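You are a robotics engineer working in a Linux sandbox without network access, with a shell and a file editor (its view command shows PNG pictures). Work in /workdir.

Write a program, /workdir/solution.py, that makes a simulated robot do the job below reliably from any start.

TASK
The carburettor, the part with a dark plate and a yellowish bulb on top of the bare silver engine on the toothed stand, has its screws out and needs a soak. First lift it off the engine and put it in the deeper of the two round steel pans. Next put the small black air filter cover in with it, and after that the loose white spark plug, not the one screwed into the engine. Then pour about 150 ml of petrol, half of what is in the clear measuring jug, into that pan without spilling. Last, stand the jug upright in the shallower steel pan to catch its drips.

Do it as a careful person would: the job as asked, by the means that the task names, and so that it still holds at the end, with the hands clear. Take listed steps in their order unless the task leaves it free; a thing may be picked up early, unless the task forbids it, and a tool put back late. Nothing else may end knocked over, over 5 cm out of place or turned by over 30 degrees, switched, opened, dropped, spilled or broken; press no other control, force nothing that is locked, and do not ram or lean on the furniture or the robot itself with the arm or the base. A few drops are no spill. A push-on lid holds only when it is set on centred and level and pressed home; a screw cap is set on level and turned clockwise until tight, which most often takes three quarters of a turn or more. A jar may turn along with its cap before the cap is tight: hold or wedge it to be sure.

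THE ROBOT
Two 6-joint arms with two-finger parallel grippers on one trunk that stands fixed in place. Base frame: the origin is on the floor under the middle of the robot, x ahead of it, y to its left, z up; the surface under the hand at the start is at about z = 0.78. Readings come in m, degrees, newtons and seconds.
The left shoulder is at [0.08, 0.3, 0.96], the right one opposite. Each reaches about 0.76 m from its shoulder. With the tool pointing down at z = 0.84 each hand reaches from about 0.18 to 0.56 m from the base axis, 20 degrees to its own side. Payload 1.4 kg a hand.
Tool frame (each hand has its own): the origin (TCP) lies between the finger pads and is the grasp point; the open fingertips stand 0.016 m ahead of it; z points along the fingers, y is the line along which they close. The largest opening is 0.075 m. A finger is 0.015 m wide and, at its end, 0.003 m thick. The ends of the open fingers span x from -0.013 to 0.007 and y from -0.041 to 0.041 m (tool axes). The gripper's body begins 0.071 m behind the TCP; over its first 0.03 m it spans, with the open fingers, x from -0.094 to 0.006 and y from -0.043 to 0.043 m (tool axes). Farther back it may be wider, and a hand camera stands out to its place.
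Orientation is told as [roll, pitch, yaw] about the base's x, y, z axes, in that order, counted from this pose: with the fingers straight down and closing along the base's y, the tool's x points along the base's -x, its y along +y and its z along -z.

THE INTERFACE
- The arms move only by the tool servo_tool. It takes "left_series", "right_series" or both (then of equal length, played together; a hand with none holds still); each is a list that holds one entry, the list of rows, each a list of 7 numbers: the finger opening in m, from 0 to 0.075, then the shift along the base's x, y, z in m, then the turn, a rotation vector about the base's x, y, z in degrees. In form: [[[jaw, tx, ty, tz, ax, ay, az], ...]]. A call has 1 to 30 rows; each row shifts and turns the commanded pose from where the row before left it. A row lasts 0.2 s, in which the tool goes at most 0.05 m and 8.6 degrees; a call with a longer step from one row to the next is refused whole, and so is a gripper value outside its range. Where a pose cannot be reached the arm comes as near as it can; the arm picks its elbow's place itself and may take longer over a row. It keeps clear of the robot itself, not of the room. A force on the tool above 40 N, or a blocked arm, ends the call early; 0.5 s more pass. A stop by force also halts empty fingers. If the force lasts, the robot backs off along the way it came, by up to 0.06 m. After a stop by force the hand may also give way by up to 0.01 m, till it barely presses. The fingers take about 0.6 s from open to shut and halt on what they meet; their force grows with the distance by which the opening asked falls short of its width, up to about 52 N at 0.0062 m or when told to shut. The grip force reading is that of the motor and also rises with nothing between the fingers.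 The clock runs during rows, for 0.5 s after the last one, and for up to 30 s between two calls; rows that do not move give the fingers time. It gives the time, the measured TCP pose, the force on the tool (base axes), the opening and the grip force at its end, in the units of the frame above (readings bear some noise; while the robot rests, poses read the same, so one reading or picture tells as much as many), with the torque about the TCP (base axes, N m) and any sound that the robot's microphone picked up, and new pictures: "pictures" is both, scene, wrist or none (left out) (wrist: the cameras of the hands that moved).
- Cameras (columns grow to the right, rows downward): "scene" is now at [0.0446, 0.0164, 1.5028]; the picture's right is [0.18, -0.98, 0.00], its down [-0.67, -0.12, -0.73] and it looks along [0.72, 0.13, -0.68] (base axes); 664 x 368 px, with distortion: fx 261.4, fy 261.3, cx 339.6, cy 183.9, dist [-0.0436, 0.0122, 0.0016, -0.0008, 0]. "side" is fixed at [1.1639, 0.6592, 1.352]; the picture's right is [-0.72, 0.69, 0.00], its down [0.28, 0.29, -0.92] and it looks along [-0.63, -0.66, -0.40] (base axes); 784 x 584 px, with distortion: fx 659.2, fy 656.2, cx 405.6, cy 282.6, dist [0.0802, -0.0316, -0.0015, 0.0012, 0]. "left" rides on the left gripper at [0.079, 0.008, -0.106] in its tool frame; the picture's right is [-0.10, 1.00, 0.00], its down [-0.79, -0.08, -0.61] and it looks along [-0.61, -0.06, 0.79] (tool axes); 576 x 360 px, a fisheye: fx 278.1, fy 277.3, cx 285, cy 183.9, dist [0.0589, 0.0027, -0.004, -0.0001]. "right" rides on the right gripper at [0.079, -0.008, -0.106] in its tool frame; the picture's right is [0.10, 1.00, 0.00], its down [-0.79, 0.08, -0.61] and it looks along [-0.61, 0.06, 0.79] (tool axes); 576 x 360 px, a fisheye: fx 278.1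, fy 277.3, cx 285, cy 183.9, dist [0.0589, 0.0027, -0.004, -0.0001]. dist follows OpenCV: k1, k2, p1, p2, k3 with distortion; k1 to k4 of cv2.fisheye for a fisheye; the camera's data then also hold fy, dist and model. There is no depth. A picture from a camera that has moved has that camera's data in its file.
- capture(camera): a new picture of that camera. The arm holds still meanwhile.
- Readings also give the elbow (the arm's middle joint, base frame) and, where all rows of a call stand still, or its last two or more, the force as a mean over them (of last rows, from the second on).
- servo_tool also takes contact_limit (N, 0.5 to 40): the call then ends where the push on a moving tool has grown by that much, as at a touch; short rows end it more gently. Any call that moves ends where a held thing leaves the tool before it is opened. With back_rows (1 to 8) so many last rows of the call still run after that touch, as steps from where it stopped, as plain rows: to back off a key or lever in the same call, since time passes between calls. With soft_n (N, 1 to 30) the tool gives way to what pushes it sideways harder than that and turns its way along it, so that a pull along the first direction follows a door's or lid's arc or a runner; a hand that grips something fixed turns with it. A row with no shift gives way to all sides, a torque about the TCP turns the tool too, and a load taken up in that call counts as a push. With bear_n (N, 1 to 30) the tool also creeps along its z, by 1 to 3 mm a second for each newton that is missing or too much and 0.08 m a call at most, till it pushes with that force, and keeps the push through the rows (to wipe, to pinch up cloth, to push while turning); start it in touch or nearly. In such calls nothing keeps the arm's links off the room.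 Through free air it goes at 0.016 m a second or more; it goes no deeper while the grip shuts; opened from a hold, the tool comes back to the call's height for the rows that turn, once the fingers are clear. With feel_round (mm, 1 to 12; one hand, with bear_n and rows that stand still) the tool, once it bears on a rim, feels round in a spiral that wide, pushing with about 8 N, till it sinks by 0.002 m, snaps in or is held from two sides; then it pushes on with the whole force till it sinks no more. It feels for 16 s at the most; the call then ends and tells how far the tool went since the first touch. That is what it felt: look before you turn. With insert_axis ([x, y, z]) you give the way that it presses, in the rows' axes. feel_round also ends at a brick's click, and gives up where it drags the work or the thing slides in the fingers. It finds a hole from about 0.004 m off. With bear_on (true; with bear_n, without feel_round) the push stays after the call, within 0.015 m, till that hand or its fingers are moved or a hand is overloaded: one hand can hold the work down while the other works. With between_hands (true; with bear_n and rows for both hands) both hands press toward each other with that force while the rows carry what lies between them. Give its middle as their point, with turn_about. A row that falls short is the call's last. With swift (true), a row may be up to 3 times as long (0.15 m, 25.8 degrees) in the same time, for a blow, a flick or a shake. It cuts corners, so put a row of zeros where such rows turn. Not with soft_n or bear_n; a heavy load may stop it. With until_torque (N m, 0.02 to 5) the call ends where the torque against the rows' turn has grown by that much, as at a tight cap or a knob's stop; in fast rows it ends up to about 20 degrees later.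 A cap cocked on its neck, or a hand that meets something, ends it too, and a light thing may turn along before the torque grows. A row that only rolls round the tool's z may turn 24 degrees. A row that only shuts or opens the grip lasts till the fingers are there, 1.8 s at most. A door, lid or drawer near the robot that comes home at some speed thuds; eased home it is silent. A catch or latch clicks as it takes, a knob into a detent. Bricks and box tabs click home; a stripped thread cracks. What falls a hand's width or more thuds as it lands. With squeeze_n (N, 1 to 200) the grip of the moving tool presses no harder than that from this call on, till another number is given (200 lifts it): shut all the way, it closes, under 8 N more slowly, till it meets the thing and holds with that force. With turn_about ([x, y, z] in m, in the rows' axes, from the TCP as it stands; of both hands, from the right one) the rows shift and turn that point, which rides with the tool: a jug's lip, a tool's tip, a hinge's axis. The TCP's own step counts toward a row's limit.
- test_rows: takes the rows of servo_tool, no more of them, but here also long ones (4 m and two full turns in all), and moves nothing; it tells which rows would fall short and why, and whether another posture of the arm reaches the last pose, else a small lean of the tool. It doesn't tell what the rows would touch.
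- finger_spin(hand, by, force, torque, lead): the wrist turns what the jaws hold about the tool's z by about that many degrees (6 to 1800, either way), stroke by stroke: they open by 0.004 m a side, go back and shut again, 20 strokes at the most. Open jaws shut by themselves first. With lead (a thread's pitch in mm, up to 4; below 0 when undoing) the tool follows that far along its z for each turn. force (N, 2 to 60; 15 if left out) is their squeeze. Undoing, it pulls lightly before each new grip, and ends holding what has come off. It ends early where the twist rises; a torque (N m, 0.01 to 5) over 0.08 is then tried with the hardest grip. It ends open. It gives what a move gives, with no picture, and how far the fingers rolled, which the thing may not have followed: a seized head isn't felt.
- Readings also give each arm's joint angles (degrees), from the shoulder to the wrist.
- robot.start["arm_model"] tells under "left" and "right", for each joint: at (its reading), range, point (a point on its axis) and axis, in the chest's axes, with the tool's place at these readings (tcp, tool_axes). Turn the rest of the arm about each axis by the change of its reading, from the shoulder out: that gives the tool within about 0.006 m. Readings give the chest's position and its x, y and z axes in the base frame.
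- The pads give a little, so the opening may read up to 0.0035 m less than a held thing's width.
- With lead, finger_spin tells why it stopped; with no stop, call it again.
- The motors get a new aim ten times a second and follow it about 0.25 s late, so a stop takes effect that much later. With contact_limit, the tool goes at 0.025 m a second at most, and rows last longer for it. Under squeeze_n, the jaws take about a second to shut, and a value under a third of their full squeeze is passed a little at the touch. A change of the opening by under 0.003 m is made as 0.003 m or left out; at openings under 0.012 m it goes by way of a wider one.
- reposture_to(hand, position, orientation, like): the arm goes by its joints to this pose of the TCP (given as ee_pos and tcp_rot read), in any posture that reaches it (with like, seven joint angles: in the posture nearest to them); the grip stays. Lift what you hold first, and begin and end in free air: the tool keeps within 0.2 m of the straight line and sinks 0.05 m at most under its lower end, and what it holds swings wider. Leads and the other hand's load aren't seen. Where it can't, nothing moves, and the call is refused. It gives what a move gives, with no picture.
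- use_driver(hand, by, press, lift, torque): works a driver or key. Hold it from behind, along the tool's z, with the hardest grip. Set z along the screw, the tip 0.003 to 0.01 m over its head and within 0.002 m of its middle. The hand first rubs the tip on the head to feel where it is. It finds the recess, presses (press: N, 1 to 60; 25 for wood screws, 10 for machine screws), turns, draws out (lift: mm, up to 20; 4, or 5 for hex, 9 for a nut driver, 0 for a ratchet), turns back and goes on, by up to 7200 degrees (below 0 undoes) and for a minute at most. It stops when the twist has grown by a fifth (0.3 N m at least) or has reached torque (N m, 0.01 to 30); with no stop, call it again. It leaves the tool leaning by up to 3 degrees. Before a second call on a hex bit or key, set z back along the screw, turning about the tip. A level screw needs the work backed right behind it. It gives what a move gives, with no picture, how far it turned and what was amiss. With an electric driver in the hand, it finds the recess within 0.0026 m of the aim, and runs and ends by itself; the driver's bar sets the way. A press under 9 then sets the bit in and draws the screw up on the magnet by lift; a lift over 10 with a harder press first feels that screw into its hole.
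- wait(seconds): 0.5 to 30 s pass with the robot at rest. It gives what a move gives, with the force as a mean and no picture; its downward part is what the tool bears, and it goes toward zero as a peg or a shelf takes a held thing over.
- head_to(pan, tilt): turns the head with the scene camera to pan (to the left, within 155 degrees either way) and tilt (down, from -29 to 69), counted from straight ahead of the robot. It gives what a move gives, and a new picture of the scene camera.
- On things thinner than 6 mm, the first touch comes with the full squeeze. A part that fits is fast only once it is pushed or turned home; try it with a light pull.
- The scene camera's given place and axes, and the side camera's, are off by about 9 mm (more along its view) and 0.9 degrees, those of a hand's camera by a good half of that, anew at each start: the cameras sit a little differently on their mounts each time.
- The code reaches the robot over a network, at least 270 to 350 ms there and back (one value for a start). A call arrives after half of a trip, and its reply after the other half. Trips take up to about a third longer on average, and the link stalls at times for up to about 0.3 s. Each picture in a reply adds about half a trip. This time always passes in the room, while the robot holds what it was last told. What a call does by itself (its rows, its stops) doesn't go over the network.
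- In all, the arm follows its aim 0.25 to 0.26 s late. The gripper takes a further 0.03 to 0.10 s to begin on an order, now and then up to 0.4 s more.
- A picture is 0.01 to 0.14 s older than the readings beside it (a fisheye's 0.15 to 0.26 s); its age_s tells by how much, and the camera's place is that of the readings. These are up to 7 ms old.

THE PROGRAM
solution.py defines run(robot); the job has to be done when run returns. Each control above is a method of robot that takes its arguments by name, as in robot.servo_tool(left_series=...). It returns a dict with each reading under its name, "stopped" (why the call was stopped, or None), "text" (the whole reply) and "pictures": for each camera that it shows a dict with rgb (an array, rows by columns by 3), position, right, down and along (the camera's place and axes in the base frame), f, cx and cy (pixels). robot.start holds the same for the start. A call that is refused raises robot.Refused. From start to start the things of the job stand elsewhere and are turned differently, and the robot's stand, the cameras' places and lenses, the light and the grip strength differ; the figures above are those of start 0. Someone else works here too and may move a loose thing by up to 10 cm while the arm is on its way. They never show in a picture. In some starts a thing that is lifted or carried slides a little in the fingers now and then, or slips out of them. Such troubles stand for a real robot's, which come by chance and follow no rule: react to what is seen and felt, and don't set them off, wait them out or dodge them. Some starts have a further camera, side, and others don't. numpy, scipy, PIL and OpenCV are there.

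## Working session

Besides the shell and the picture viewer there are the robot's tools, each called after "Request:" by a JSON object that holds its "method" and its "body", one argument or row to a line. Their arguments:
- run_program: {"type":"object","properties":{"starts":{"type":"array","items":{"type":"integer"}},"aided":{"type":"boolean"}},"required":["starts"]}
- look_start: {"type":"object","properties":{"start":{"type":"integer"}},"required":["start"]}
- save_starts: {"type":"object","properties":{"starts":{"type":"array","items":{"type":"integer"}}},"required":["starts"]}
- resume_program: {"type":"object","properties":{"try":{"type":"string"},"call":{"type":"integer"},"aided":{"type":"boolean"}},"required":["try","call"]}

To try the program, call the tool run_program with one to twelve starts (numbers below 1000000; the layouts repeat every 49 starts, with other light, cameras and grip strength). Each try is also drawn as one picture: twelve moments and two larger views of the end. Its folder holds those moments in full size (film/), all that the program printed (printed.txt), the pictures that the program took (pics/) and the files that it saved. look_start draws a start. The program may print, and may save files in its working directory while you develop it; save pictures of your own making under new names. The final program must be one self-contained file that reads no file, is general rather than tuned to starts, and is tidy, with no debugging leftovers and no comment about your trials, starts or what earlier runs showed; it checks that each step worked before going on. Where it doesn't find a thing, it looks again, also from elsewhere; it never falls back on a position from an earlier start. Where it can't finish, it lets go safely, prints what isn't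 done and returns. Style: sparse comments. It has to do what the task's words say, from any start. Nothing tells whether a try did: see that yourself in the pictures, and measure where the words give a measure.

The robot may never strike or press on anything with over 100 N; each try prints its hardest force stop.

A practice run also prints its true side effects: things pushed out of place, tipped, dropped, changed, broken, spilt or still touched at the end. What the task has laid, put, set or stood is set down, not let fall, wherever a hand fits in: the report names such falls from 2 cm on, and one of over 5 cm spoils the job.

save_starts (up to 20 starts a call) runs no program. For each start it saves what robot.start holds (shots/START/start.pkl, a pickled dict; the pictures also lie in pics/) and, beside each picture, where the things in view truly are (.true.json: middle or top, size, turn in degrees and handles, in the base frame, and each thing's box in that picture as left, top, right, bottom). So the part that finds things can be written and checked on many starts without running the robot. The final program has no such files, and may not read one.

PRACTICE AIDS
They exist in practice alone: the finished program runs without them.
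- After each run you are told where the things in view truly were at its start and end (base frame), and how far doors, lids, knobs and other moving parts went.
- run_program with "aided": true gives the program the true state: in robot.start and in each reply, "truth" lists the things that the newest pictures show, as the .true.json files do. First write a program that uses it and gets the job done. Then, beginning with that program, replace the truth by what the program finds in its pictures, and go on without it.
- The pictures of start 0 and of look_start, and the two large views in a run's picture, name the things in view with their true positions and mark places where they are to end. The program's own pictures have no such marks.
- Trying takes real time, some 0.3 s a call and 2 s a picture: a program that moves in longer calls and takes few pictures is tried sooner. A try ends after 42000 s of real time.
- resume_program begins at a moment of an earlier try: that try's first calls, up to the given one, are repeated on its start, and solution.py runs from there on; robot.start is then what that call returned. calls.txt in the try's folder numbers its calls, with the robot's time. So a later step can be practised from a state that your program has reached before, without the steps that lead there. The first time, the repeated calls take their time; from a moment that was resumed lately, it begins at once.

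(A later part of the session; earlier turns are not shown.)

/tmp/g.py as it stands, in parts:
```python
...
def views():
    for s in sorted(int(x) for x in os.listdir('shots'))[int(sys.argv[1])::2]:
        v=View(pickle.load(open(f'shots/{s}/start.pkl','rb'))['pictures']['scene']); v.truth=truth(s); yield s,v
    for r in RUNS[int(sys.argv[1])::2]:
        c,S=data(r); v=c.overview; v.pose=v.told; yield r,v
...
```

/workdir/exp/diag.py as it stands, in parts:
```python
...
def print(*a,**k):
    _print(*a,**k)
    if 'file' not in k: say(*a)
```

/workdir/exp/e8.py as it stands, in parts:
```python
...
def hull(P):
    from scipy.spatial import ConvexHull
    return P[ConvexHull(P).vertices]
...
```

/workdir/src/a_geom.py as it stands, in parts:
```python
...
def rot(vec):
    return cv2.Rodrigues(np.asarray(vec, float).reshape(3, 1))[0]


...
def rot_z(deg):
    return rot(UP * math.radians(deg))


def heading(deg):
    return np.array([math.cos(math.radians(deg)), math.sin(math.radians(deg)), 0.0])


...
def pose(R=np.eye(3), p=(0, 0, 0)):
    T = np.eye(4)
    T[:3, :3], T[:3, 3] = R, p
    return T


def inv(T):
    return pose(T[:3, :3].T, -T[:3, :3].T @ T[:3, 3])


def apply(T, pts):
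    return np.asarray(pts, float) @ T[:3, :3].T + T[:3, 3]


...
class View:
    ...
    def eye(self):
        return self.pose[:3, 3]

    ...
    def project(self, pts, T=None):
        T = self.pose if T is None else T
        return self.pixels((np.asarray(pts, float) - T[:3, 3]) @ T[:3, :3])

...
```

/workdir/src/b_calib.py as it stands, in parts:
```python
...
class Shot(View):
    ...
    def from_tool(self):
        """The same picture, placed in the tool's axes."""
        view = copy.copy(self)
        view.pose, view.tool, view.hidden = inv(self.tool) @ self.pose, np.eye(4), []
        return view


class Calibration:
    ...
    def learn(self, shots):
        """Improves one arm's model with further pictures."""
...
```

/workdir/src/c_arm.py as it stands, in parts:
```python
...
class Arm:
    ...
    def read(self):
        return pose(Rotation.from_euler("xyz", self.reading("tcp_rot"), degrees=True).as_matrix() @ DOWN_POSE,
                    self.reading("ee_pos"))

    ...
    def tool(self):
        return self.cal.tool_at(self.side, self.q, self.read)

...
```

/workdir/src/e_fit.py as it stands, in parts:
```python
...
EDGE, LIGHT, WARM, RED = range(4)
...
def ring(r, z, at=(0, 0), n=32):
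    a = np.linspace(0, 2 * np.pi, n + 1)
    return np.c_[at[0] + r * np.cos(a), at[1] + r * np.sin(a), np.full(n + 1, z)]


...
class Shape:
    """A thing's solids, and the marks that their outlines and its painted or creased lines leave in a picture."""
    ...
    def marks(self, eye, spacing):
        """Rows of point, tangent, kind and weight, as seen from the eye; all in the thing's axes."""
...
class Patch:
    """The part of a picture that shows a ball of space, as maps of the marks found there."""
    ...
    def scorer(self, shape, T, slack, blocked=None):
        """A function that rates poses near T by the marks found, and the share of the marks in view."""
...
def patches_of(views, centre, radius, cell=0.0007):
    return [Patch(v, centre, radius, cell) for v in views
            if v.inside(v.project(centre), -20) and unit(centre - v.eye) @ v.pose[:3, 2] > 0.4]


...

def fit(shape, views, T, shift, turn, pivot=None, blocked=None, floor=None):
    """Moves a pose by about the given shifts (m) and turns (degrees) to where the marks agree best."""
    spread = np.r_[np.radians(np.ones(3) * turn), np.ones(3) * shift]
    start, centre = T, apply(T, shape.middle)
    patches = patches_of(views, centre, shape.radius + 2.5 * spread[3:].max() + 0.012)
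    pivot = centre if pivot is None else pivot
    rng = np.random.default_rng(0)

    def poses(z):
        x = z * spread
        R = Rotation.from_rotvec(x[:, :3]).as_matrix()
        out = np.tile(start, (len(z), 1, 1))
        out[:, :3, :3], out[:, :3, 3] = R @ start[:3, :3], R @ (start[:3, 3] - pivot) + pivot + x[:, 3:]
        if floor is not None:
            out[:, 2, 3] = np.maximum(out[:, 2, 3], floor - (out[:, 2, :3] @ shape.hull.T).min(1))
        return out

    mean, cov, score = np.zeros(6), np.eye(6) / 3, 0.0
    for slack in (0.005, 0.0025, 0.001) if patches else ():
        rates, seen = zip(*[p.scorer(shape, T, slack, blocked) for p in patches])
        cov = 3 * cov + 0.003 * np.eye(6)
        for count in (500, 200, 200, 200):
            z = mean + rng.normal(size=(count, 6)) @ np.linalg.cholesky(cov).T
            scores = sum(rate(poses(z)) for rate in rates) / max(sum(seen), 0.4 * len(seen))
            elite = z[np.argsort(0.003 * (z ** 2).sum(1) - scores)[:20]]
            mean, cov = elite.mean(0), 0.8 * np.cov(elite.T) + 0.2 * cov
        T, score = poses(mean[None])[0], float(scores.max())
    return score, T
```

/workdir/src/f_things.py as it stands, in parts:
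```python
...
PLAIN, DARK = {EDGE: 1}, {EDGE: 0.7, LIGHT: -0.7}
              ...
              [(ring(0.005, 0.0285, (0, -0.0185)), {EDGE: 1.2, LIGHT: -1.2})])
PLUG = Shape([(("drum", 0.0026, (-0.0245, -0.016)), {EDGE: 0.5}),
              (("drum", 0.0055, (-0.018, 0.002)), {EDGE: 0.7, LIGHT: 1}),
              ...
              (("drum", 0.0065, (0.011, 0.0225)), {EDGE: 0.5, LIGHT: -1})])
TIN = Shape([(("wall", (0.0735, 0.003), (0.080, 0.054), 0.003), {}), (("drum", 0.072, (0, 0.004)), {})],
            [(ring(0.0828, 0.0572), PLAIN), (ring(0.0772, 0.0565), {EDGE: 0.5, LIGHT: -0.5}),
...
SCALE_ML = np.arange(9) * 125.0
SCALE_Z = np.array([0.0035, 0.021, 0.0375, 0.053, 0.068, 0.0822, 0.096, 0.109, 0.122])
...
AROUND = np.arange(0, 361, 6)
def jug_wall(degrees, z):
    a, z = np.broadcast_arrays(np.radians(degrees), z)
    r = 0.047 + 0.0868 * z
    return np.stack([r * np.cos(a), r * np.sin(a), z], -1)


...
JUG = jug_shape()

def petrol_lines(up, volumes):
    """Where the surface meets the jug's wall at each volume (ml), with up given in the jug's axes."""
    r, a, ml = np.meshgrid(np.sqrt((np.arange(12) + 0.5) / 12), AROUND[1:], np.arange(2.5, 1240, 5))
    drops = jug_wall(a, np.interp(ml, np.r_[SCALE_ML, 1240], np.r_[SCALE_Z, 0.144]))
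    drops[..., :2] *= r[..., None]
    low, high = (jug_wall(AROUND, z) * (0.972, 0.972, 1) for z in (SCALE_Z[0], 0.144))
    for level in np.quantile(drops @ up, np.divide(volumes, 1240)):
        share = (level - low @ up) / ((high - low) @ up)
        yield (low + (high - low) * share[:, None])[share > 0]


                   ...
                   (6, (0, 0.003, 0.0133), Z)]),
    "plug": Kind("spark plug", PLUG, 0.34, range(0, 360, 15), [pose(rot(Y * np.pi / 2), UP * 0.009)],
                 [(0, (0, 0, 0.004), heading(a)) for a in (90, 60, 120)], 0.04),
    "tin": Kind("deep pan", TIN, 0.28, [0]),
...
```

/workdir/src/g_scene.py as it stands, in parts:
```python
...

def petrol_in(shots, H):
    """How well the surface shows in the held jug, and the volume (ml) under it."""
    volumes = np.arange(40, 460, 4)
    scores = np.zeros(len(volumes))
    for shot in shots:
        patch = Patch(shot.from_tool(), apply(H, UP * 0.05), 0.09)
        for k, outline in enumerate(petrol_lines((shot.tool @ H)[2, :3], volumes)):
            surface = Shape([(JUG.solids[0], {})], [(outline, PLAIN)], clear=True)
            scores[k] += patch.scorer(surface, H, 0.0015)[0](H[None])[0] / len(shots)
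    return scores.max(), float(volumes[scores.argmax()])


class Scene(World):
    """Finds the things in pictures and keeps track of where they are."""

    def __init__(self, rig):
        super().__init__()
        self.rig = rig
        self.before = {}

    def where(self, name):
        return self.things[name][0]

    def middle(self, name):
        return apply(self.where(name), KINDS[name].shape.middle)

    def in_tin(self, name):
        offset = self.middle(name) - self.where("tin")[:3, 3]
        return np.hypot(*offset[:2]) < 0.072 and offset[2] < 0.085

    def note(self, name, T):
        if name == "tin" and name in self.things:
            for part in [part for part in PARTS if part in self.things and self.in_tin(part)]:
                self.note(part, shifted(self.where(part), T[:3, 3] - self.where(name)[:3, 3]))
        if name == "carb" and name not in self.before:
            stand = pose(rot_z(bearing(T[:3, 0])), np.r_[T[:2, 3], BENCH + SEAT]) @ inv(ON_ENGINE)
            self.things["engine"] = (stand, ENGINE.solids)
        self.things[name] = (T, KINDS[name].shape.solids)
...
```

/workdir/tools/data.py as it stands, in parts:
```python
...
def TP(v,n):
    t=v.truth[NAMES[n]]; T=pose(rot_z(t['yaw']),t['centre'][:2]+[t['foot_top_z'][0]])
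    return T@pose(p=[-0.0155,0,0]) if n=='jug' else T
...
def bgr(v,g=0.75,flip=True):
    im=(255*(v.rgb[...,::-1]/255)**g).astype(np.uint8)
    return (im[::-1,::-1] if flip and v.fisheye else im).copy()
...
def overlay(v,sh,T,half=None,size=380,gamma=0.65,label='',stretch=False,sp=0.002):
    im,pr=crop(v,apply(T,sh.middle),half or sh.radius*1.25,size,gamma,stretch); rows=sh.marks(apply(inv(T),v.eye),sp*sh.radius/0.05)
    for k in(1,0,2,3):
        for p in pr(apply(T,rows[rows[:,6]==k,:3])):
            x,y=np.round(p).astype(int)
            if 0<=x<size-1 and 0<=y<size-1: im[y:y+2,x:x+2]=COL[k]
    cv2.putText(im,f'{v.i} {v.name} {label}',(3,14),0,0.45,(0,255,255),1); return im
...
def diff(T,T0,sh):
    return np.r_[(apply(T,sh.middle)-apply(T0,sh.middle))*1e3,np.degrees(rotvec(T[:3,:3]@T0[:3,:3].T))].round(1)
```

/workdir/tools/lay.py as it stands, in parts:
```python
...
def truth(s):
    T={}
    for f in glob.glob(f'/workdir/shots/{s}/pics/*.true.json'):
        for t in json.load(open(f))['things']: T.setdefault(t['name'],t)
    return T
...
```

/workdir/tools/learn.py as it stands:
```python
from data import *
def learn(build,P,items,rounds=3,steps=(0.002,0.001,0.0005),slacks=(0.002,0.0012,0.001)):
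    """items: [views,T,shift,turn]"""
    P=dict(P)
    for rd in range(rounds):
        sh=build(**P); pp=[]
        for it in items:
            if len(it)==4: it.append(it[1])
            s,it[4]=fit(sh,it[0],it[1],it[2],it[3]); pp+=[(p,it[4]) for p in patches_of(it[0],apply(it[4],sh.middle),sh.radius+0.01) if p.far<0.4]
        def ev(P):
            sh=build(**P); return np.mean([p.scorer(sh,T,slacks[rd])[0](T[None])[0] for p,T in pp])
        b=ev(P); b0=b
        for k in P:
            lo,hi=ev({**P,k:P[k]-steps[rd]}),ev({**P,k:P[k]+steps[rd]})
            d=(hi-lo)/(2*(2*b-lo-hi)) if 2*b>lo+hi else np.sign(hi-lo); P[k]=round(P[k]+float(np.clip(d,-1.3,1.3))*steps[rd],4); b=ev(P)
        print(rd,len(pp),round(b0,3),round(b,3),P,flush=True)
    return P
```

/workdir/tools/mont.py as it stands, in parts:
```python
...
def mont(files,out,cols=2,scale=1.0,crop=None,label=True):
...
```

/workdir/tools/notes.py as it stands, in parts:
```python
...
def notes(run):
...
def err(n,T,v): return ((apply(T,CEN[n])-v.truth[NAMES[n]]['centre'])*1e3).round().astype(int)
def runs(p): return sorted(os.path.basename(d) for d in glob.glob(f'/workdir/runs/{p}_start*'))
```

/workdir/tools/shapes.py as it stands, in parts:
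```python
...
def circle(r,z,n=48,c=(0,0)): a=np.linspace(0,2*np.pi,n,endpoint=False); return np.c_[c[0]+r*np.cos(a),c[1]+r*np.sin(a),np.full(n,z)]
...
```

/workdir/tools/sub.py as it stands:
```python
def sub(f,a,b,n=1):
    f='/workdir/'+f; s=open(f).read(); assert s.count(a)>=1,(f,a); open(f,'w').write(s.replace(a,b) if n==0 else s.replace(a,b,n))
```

View /workdir/v/m.png

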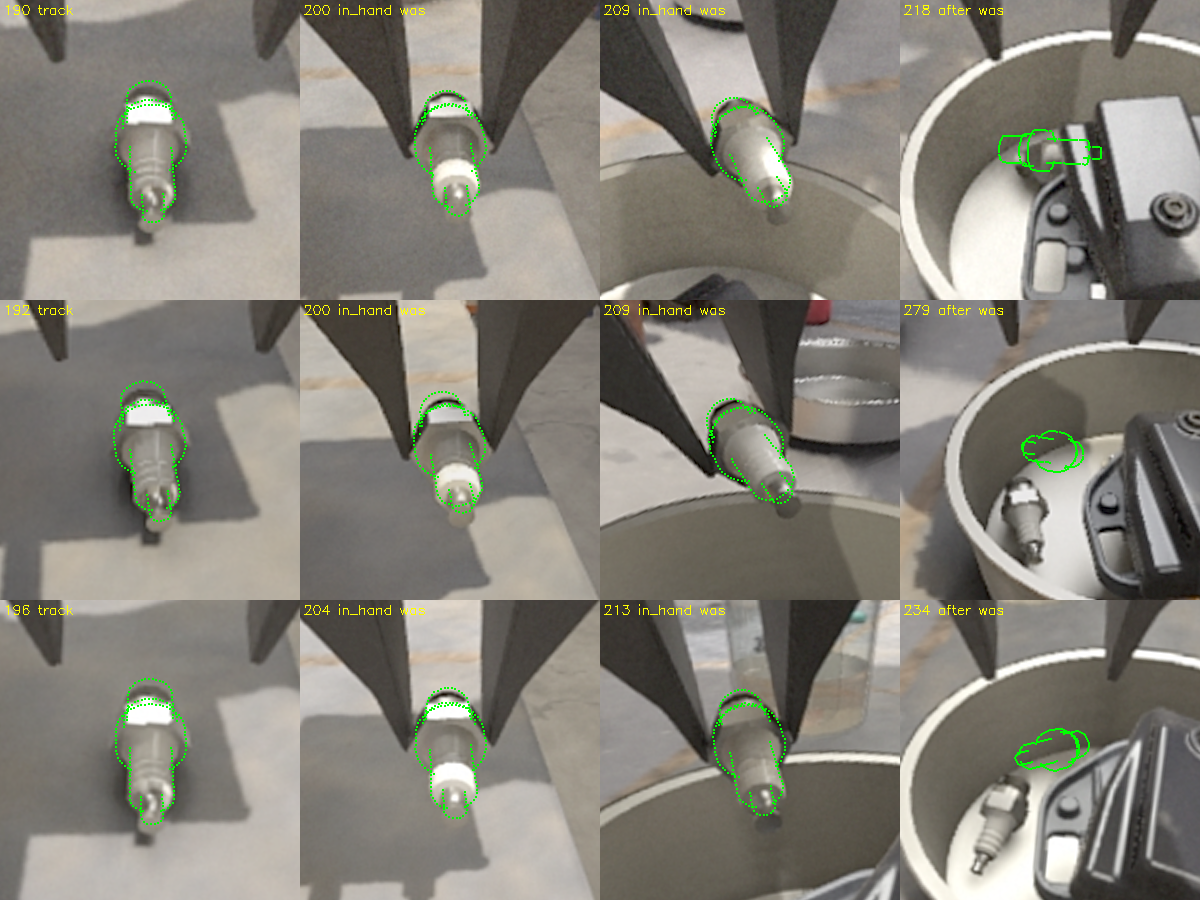

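```bash
cd /workdir; cat > /tmp/a.py <<'E'
import sys; sys.path.insert(0,'/workdir/tools')
from notes import *
def build(t0,t1,tr,cr,h0,h1,hr,w1,wr,e,er):
    return Shape([(("drum", tr, (t0, t1+0.002)), {EDGE: 0.5}),
              (("drum", cr, (t1, h0+0.002)), {EDGE: 0.7, LIGHT: 0.6}),
              (("drum", hr, (h0, h1)), {EDGE: 0.5}),
              (("drum", wr, (h1-0.002, w1)), {EDGE: 0.5}),
              (("drum", er, (w1-0.001, e)), {EDGE: 0.5, LIGHT: -0.6})])
P=dict(t0=-0.0235,t1=-0.015,tr=0.0026,cr=0.0055,h0=0.004,h1=0.011,hr=0.0095,w1=0.015,wr=0.0075,e=0.0235,er=0.0065)
items=[]
for r in runs('017'):
    c,NN=notes(r); N=[N for N in NN if N.name=='plug'][0]; T=pose(rot_z(-90)@rot(Y*np.pi/2),N.views[0].truth['new spark plug']['centre'])
    print(N.out[1][:3,2]); V=N.views[:3]
    items.append([V,T,(0.001,0.001,0.0003),(0.3,0.3,0.5)])
P=learn(build,P,items); sh=build(**P)
ims=[overlay(v,sh,it[4],0.036,330) for it in items for v in it[0]]; print([diff(it[4],it[1],sh) for it in items])
mont(ims,'v/m.png',3)
E
python /tmp/a.py
```

```text
[-0.0312 -0.9995  0.0006]
[-0.0285 -0.9996  0.0014]
[-0.0247 -0.9997  0.0006]Traceback (most recent call last):
  File "/tmp/a.py", line 15, in <module>
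    P=learn(build,P,items); sh=build(**P)
      ^^^^^
NameError: name 'learn' is not defined
```

View /workdir/v/m.png

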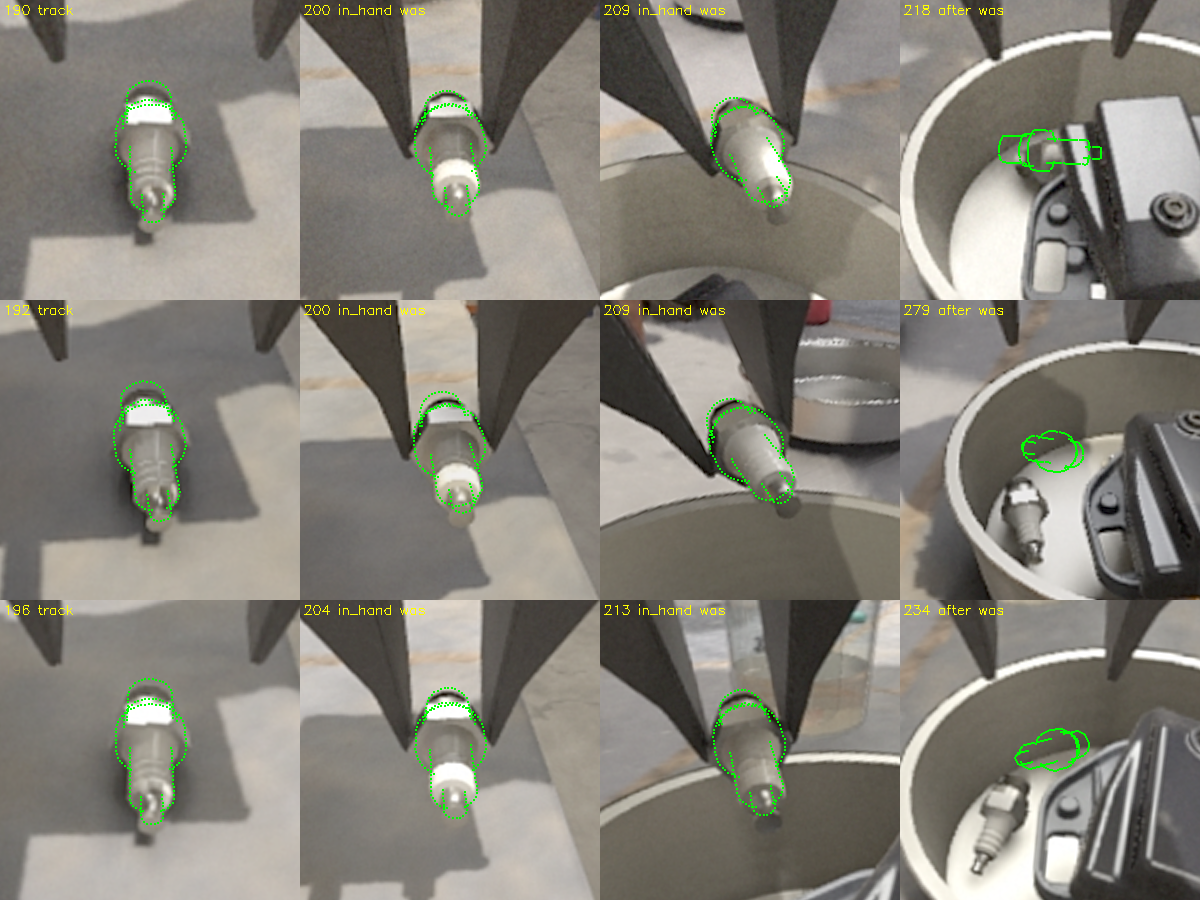

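```bash
cd /workdir; sed -i 's/^from notes import \*/from notes import *\nfrom learn import learn/' /tmp/a.py; python /tmp/a.py
```

```text
[-0.0312 -0.9995  0.0006]
[-0.0285 -0.9996  0.0014]
[-0.0247 -0.9997  0.0006]
0 9 0.435 0.478 {'t0': -0.0227, 't1': -0.0147, 'tr': 0.0006, 'cr': 0.0053, 'h0': 0.0033, 'h1': 0.0136, 'hr': 0.0099, 'w1': 0.0157, 'wr': 0.0068, 'e': 0.0221, 'er': 0.0068}
1 9 0.49 0.504 {'t0': -0.024, 't1': -0.0149, 'tr': -0.0006, 'cr': 0.0053, 'h0': 0.0028, 'h1': 0.0145, 'hr': 0.0092, 'w1': 0.0144, 'wr': 0.0071, 'e': 0.0222, 'er': 0.0068}
2 9 0.495 0.506 {'t0': -0.0241, 't1': -0.0151, 'tr': 0.0, 'cr': 0.0054, 'h0': 0.0023, 'h1': 0.014, 'hr': 0.0094, 'w1': 0.0145, 'wr': 0.0069, 'e': 0.0221, 'er': 0.0068}
[array([-0.1,  0.3,  0.2,  0. , -0. , -0. ]), array([ 1.8,  1.6,  0.3,  0. , -0.1,  0. ]), array([-0.3,  0.5,  0.1,  0. , -0. , -0.1])]
```

View /workdir/v/m.png

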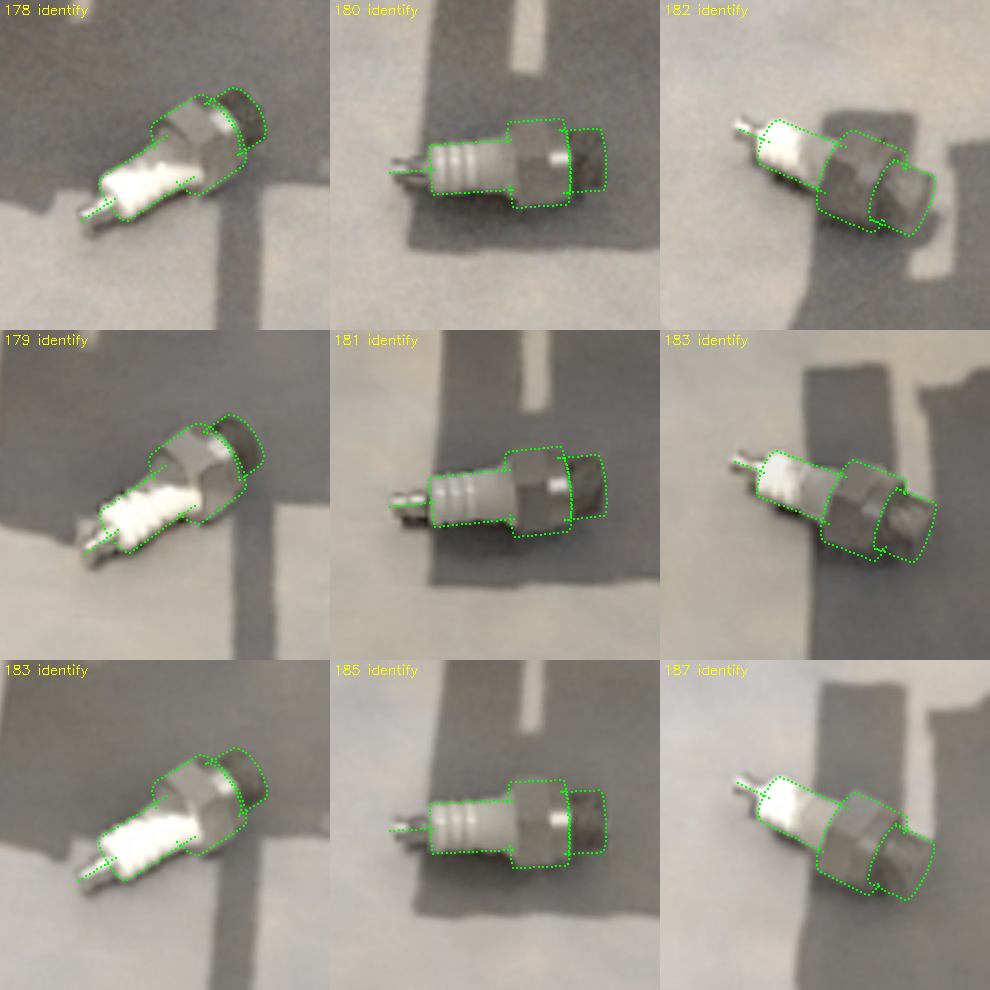

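```bash
cd /workdir; python - <<'E'
s=open('src/f_things.py').read()
a=s.index('PLUG = Shape'); b=s.index('TIN = Shape')
s=s[:a]+'''PLUG = Shape([(("drum", 0.0018, (-0.024, -0.013)), {EDGE: 0.5}),
              (("drum", 0.0054, (-0.015, 0.004)), {EDGE: 0.7, LIGHT: 0.8}),
              (("drum", 0.0096, (0.0025, 0.014)), {EDGE: 0.6}),
              (("drum", 0.0068, (0.012, 0.0222)), {EDGE: 0.5, LIGHT: -0.7})])
'''+s[b:]
s=s.replace('(0, (0, 0, 0.004), heading(a))','(0, (0, 0, 0.007), heading(a))').replace('UP * 0.009)]','UP * 0.0096)]')
open('src/f_things.py','w').write(s)
E
cat > /tmp/a.py <<'E'
import sys; sys.path.insert(0,'/workdir/tools')
from notes import *
ims=[]
for r in runs('017'):
    c,NN=notes(r)
    for N in [N for N in NN if N.what=='petrol']:
        print(r,N.out,[np.round(petrol_in([v],N.T),2).tolist() for v in N.views])
        if r.endswith('9'):
          for v in N.views:
            im=cv2.resize(bgr(v,0.8,False),None,fx=2,fy=2,interpolation=cv2.INTER_CUBIC); P=v.tool@N.T
            for p in v.project(apply(P,next(petrol_lines(P[2,:3],[300])))): cv2.circle(im,(p*2+0.5).astype(int).tolist(),1,(0,255,0),-1)
            for p in v.project(apply(P,JUG.marks(apply(inv(P),v.eye),0.006)[:,:3])): cv2.circle(im,(p*2+0.5).astype(int).tolist(),1,(255,0,0),-1)
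            ims.append(im[::-1,::-1][150:720,80:700].copy())
mont(ims,'v/m.png',3,0.8)
E
python /tmp/a.py
```

```text
017_start2 (np.float64(0.44427406787872314), 288.0) [[0.49, 292.0], [0.44, 288.0], [0.4, 288.0]]
017_start2 (np.float64(0.4540766477584839), 292.0) [[0.4, 292.0], [0.49, 292.0], [0.48, 292.0]]
017_start5 (np.float64(0.46047794818878174), 288.0) [[0.59, 288.0], [0.47, 284.0], [0.32, 288.0]]
017_start5 (np.float64(0.4989800751209259), 304.0) [[0.45, 308.0], [0.53, 304.0], [0.53, 304.0]]
017_start9 (np.float64(0.25847405195236206), 308.0) [[0.53, 312.0], [0.47, 284.0], [0.41, 284.0]]
017_start9 (np.float64(0.40571438521146774), 280.0) [[0.35, 276.0], [0.44, 280.0], [0.43, 280.0]]
```

View /workdir/v/m.png

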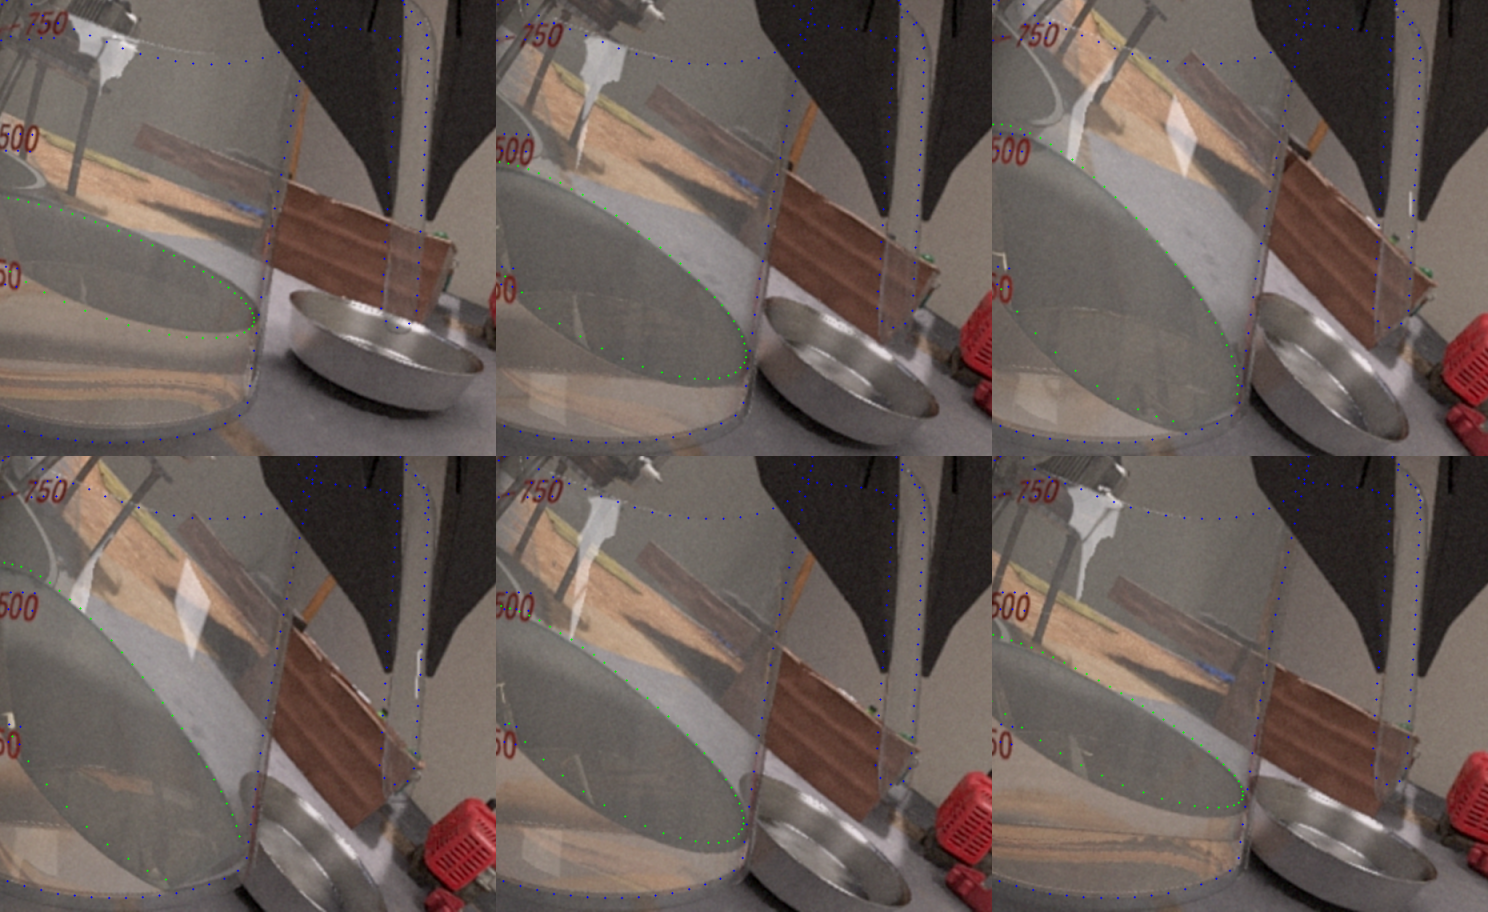

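```bash
cd /workdir; python - <<'E'
s=open('src/e_fit.py').read()
a=s.index('def fit(')
s=s[:a]+'''def moved(T, pivot, x):
    """The pose after each row's turn (a rotation vector about the pivot) and shift."""
    R = Rotation.from_rotvec(x[:, :3]).as_matrix()
    out = np.tile(T, (len(x), 1, 1))
    out[:, :3, :3], out[:, :3, 3] = R @ T[:3, :3], R @ (T[:3, 3] - pivot) + pivot + x[:, 3:6]
    return out


def climb(rater, spread, rounds=3):
    """The best score and parameters, from coarse to fine. rater(x, slack) gives a score for rows near x."""
    rng, n = np.random.default_rng(0), len(spread)
    mean, cov = np.zeros(n), np.eye(n) / 3
    for slack in (0.005, 0.0025, 0.001):
        rate = rater(mean * spread, slack)
        cov = 3 * cov + 0.003 * np.eye(n)
        for count in [500] + [200] * rounds:
            z = mean + rng.normal(size=(count, n)) @ np.linalg.cholesky(cov).T
            scores = rate(z * spread)
            elite = z[np.argsort(0.003 * (z ** 2).sum(1) - scores)[:20]]
            mean, cov = elite.mean(0), 0.8 * np.cov(elite.T) + 0.2 * cov
    return float(scores.max()), mean * spread


def fit(shape, views, T, shift, turn, pivot=None, blocked=None, floor=None):
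    """Moves a pose by about the given shifts (m) and turns (degrees) to where the marks agree best."""
    spread = np.r_[np.radians(np.ones(3) * turn), np.ones(3) * shift]
    centre = apply(T, shape.middle)
    patches = patches_of(views, centre, shape.radius + 2.5 * spread[3:].max() + 0.012)
    if not patches:
        return 0.0, T

    def poses(x):
        out = moved(T, centre if pivot is None else pivot, np.atleast_2d(x))
        if floor is not None:
            out[:, 2, 3] = np.maximum(out[:, 2, 3], floor - (out[:, 2, :3] @ shape.hull.T).min(1))
        return out

    def rater(near, slack):
        rates, seen = zip(*[p.scorer(shape, poses(near)[0], slack, blocked) for p in patches])
        return lambda x: sum(rate(poses(x)) for rate in rates) / max(sum(seen), 0.4 * len(seen))

    score, best = climb(rater, spread)
    return score, poses(best)[0]
'''
open('src/e_fit.py','w').write(s)
s=open('src/g_scene.py').read()
a=s.index('def petrol_in('); b=s.index('class Scene')
s=s[:a]+'''def petrol_in(shots, H):
    """How well the surface shows in the held jug, the volume (ml) under it and the jug's pose in the tool's axes."""
    patches = [Patch(shot.from_tool(), apply(H, JUG.middle), JUG.radius + 0.015) for shot in shots]
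    volumes = np.arange(40, 460, 8)
    volume = volumes[np.argmax(sum(
        np.array([patch.scorer(surface, H, 0.004)[0](H[None])[0]
                  for surface in petrol_surfaces(shot.tool[2, :3] @ H[:3, :3], volumes)])
        for shot, patch in zip(shots, patches)))]

    def state(x):
        """Rows of the jug's shift and turn, the error of the vertical and the change of the volume."""
        poses = moved(H, np.zeros(3), x)
        ups = [np.einsum("ni,nij->nj", up + np.cross(x[:, 6:9], up), poses[:, :3, :3])
               for up in (shot.tool[2, :3] for shot in shots)]
        return poses, ups

    def rater(near, slack, jug_weight=1.5):
        (P,), were = state(near[None])
        rates = [[patch.scorer(shape, P, slack)[0] for shape in (JUG, *petrol_surfaces(up[0], [volume + near[9]]))]
                 for patch, up in zip(patches, were)]

        def rate(x):
            (poses, ups), total = state(x), 0
            for (jug, surface), up, was in zip(rates, ups, were):
                shear = np.tile(np.eye(4), (len(x), 1, 1))
                shear[:, 2, :2] = was[:, :2] / was[:, 2:] - up[:, :2] / up[:, 2:]
                shear[:, 2, 3] = (x[:, 9] - near[9]) * SCALE_Z[2] / SCALE_ML[2]
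                total += jug_weight * jug(poses) + surface(poses @ shear)
            return total / len(shots)

        return rate

    best = climb(rater, np.r_[np.radians([3] * 3), [0.003] * 3, np.radians([1] * 3), 25], rounds=8)[1]
    return rater(best, 0.001, 0)(best[None])[0], volume + best[9], state(best[None])[0][0], best


'''+s[b:]
open('src/g_scene.py','w').write(s)
import sys; sys.path.insert(0,'tools')
from sub import sub
sub('src/f_things.py','def petrol_lines(','def petrol_surfaces(')
sub('src/f_things.py','yield (low + (high - low) * share[:, None])[share > 0]','yield Shape([(JUG.solids[0], {})], [((low + (high - low) * share[:, None])[share > 0], PLAIN)], clear=True)')
E
cat > /tmp/a.py <<'E'
import sys; sys.path.insert(0,'/workdir/tools')
from notes import *
ims=[]
for r in runs('017'):
    c,NN=notes(r)
    for N in [N for N in NN if N.what=='petrol']:
        t=time.time(); s,vol,H,x=petrol_in(N.views,N.T); v=N.views[-1]; s2,vol2,H2,_=petrol_in(N.views,H)
        print(r,N.out[1],f'{s:.2f} {vol:.0f} again {s2:.2f} {vol2:.0f}',np.degrees(x[:3]).round(1),(x[3:6]*1e3).round(1),np.degrees(x[6:9]).round(1),err('jug',v.tool@H,v),[(round(math.degrees(math.acos((v.tool@H)[2,2])),1),v.truth['measuring jug']['tilt']) for v in N.views],round(time.time()-t))
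        v=N.views[1]
        im=cv2.resize(bgr(v,0.8,False),None,fx=2,fy=2,interpolation=cv2.INTER_CUBIC); P=v.tool@H; up=v.tool[2,:3]; up=(up+np.cross(x[6:9],up))@H[:3,:3]
        for p in v.project(apply(P,next(petrol_surfaces(up,[vol])).lines[0][0])): cv2.circle(im,(p*2+0.5).astype(int).tolist(),1,(0,255,0),-1)
        for p in v.project(apply(P,JUG.marks(apply(inv(P),v.eye),0.006)[:,:3])): cv2.circle(im,(p*2+0.5).astype(int).tolist(),1,(255,0,0),-1)
        ims.append(im[::-1,::-1][:,:700].copy())
mont(ims[2::2],'v/m.png',2,1)
E
python /tmp/a.py
```

```text
017_start2 288.0 0.55 291 again 0.56 282 [ 0.2 -0.1 -0.9] [-1.6  0.1 -0.2] [ 0.7 -0.7  0.6] [ 2 -4  1] [(20.1, 20), (30.7, 31), (41.4, 41)] 3
017_start2 292.0 0.54 293 again 0.54 294 [-0.7 -0.  -0.5] [-0.9 -0.3  1.1] [ 0.6 -0.6  0.6] [ 3 -6  1] [(44.0, 45), (35.0, 36), (25.0, 26)] 3
017_start5 288.0 0.55 294 again 0.56 294 [-0.1  0.7 -0.9] [-0.8  0.1  0.3] [ 0.5 -0.3  0.8] [ 1 -1  4] [(17.4, 19), (28.8, 31), (39.1, 41)] 3
017_start5 304.0 0.52 297 again 0.53 295 [ 0.8 -0.2  0.1] [-0.7 -0.1 -1.1] [ 0.5 -0.3  0.6] [ 1 -4  2] [(45.2, 47), (35.8, 38), (25.7, 27)] 3
017_start9 308.0 0.35 298 again 0.34 298 [-0.4  1.  -0.9] [-0.7  0.1  0.6] [ 1.4 -0.4  0.2] [3 0 1] [(20.7, 18), (32.1, 30), (42.5, 40)] 3
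017_start9 280.0 0.53 283 again 0.54 284 [-1.  -0.  -0.5] [-0.9 -0.2  1.8] [ 1.  -0.9  0.4] [ 3 -1  1] [(44.8, 44), (34.2, 33), (24.9, 24)] 3
```

View /workdir/v/m.png

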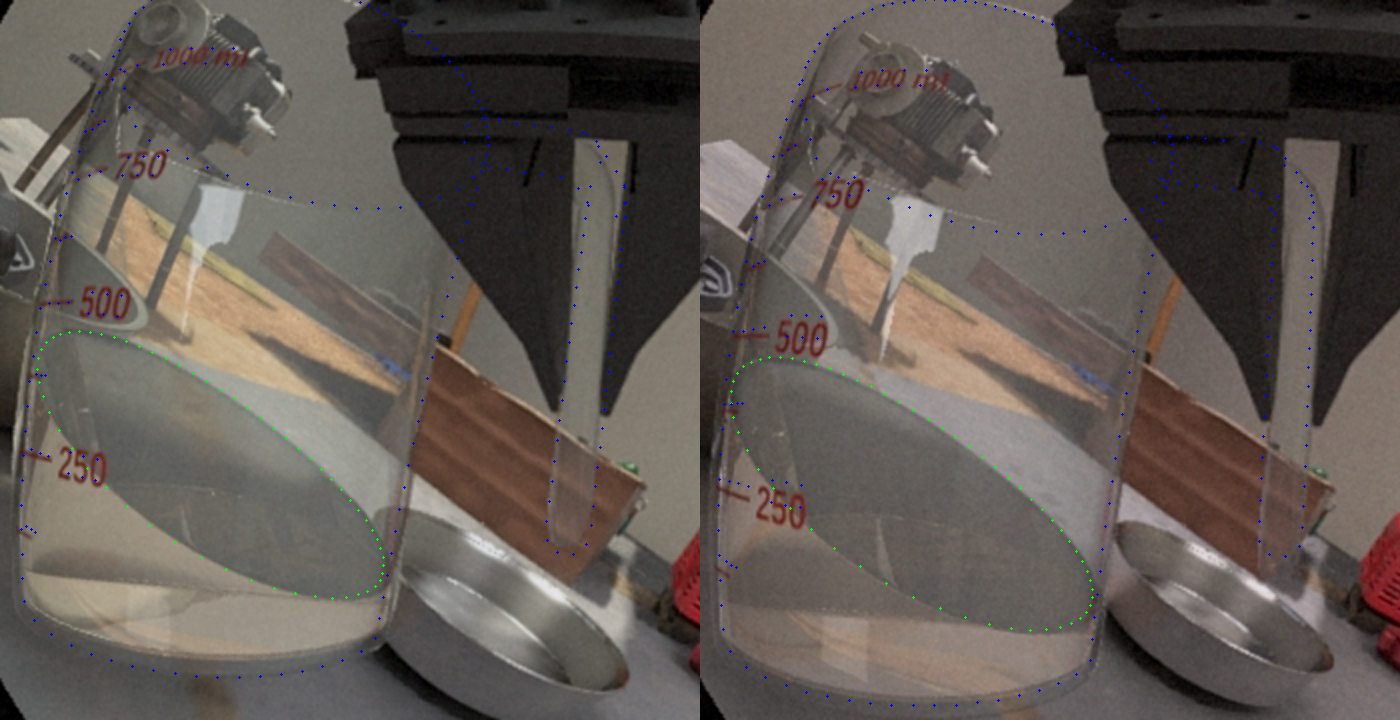

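```bash
cd /workdir; cat > /tmp/a.py <<'E'
import sys; sys.path.insert(0,'/workdir/tools')
from notes import *
c,NN=notes('017_start5')
V=[v for N in NN if N.what=='in_hand' and N.name=='jug' for v in N.views]
print(len(V))
G=[np.array(np.gradient(np.log(cv2.resize(v.rgb,None,fx=3,fy=3,interpolation=cv2.INTER_CUBIC).mean(2)+14))) for v in V]
g=np.linalg.norm(np.median(G,0),axis=0); im=np.uint8(255*np.tanh(g/0.02))
cv2.imwrite('v/m.png',im[::-1,::-1][:,:1100])
E
python /tmp/a.py
```

```text
9
```

View /workdir/v/m.png

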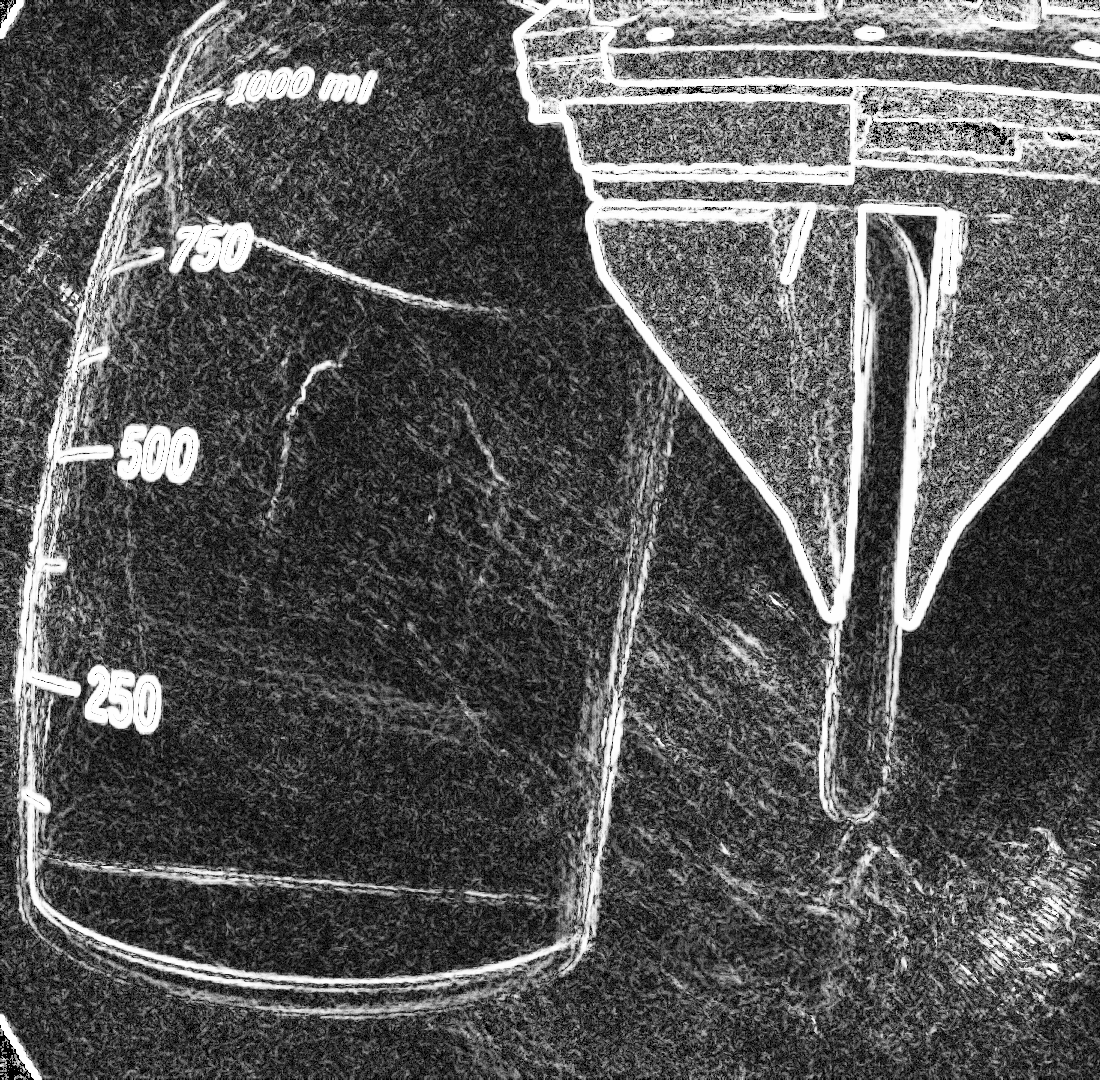

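```bash
cd /workdir; cat > /tmp/a.py <<'E'
import sys; sys.path.insert(0,'/workdir/tools')
from notes import *
from learn import learn
def build(fr,fz,r0,r1,bz,rr,rz,z2,z4,z6,z8,a0,a1,a2,a3,hx0,hx1,hz):
    rim = jug_wall(AROUND, rz)*(rr/0.0595,rr/0.0595,1) - np.outer(np.exp(-((AROUND - 180) / 17) ** 2), (0.01, 0, 0))
    lines = [(rim, PLAIN),(ring(fr,fz),{EDGE:1.3})]
    for k, z in enumerate(SCALE_Z[1:]+np.interp(range(1,9),(2,4,6,8),(z2,z4,z6,z8))):
        lines.append((jug_wall(np.array((-113+a0*1e3, -107, a1*1e3+(-95 if k % 2 else -102))), z), {RED: 1.5}))
        lines += [(jug_wall((-91+a2*1e3, -85, a3*1e3+(-69 if k == 7 else -78)), z + dz), {RED: 1.5}) for dz in (-0.002, 0.002) if k % 2]
    hook = [(hx0, 0, hz), (hx1, 0, 0.12), (0.088, 0, 0.1315), (0.06, 0, 0.135)]
    return Shape([(("wall", (r0, bz), (r1, rz), 0.001), {EDGE: 0.8})]
                 + [(("rod", a, b, np.array([0.005, 0.0095, 0.005])), {EDGE: 1.2}) for a, b in zip(hook, hook[1:])], lines, clear=True)
P=dict(fr=0.045,fz=0.0035,r0=0.046,r1=0.0585,bz=0.001,rr=0.0595,rz=0.144,z2=0,z4=0,z6=0,z8=0,a0=0,a1=0,a2=0,a3=0,hx0=0.093,hx1=0.0955,hz=0.036)
items=[];meta=[]
for r in runs('017'):
    c,NN=notes(r)
    for N in NN:
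        if N.what=='petrol': items.append([[v.from_tool() for v in N.views[1:]],N.T,0.003,2]); meta.append(N.views[1:])
for r in runs('017'):
    c,NN=notes(r)
    for N in NN:
        if N.what=='identify' and N.name=='jug': items.append([N.views[:3],TP(N.views[0],'jug'),(0.003,0.003,0.0005),(0.2,0.2,2)])
P=learn(build,P,items,steps=(0.001,0.0007,0.0004),slacks=(0.0012,0.001,0.001)); sh=build(**P)
for it,V in zip(items,meta): print([round(math.degrees(math.acos((v.tool@it[4])[2,2]))-v.truth['measuring jug']['tilt'],1) for v in V])
for it in items[6:]: print(diff(it[4],it[1],sh))
c,NN=notes('017_start5')
V=[v for N in NN if N.what=='in_hand' and N.name=='jug' for v in N.views]
G=[np.array(np.gradient(np.log(cv2.resize(v.rgb,None,fx=3,fy=3,interpolation=cv2.INTER_CUBIC).mean(2)+14))) for v in V]
g=np.linalg.norm(np.median(G,0),axis=0); im=cv2.cvtColor(np.uint8(200*np.tanh(g/0.04)),cv2.COLOR_GRAY2BGR); it=items[3]; v=it[0][0]
for p in v.project(apply(it[4],sh.marks(apply(inv(it[4]),v.eye),0.003)[:,:3])): cv2.circle(im,(p*3+1.5).astype(int).tolist(),2,(0,0,255),-1)
cv2.imwrite('v/m.png',im[::-1,::-1][:,:1100])
E
time python /tmp/a.py
```

```text
0 27 0.243 0.266 {'fr': 0.0463, 'fz': 0.004, 'r0': 0.0469, 'r1': 0.0591, 'bz': 0.0023, 'rr': 0.0589, 'rz': 0.145, 'z2': -0.001, 'z4': -0.0005, 'z6': -0.0, 'z8': 0.0001, 'a0': 0.0002, 'a1': -0.0004, 'a2': -0.0013, 'a3': 0.0013, 'hx0': 0.0933, 'hx1': 0.0965, 'hz': 0.037}
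1 27 0.262 0.273 {'fr': 0.0472, 'fz': 0.0043, 'r0': 0.0463, 'r1': 0.0591, 'bz': 0.003, 'rr': 0.0589, 'rz': 0.1455, 'z2': -0.0014, 'z4': -0.0006, 'z6': -0.0, 'z8': 0.0002, 'a0': 0.001, 'a1': -0.001, 'a2': -0.0021, 'a3': 0.0022, 'hx0': 0.0933, 'hx1': 0.0967, 'hz': 0.0373}
2 27 0.275 0.281 {'fr': 0.0477, 'fz': 0.0042, 'r0': 0.0461, 'r1': 0.0591, 'bz': 0.0035, 'rr': 0.0589, 'rz': 0.1458, 'z2': -0.0016, 'z4': -0.0007, 'z6': 0.0, 'z8': 0.0003, 'a0': 0.0012, 'a1': -0.0007, 'a2': -0.0022, 'a3': 0.0024, 'hx0': 0.0933, 'hx1': 0.0972, 'hz': 0.0372}
[-1.4, -0.6]
[-1.1, -1.1]
[-1.5, -1.2]
[-1.9, -0.9]
[1.8, 2.2]
[-0.8, -1.1]
[-0.4 -4.9  0.1 -0.   0.2 -0.5]
[-1.  -0.6  0.5 -0.1  0.1 -0.5]
[ 0.1 -1.1  0.3 -0.   0.3  1.1]
[ 1.7  0.5  0.2  0.1 -0.  -1.3]
[ 0.5 -0.6 -0.1  0.   0.  -0.1]
real	0m34.861s
user	0m40.803s
sys	0m1.685s
```

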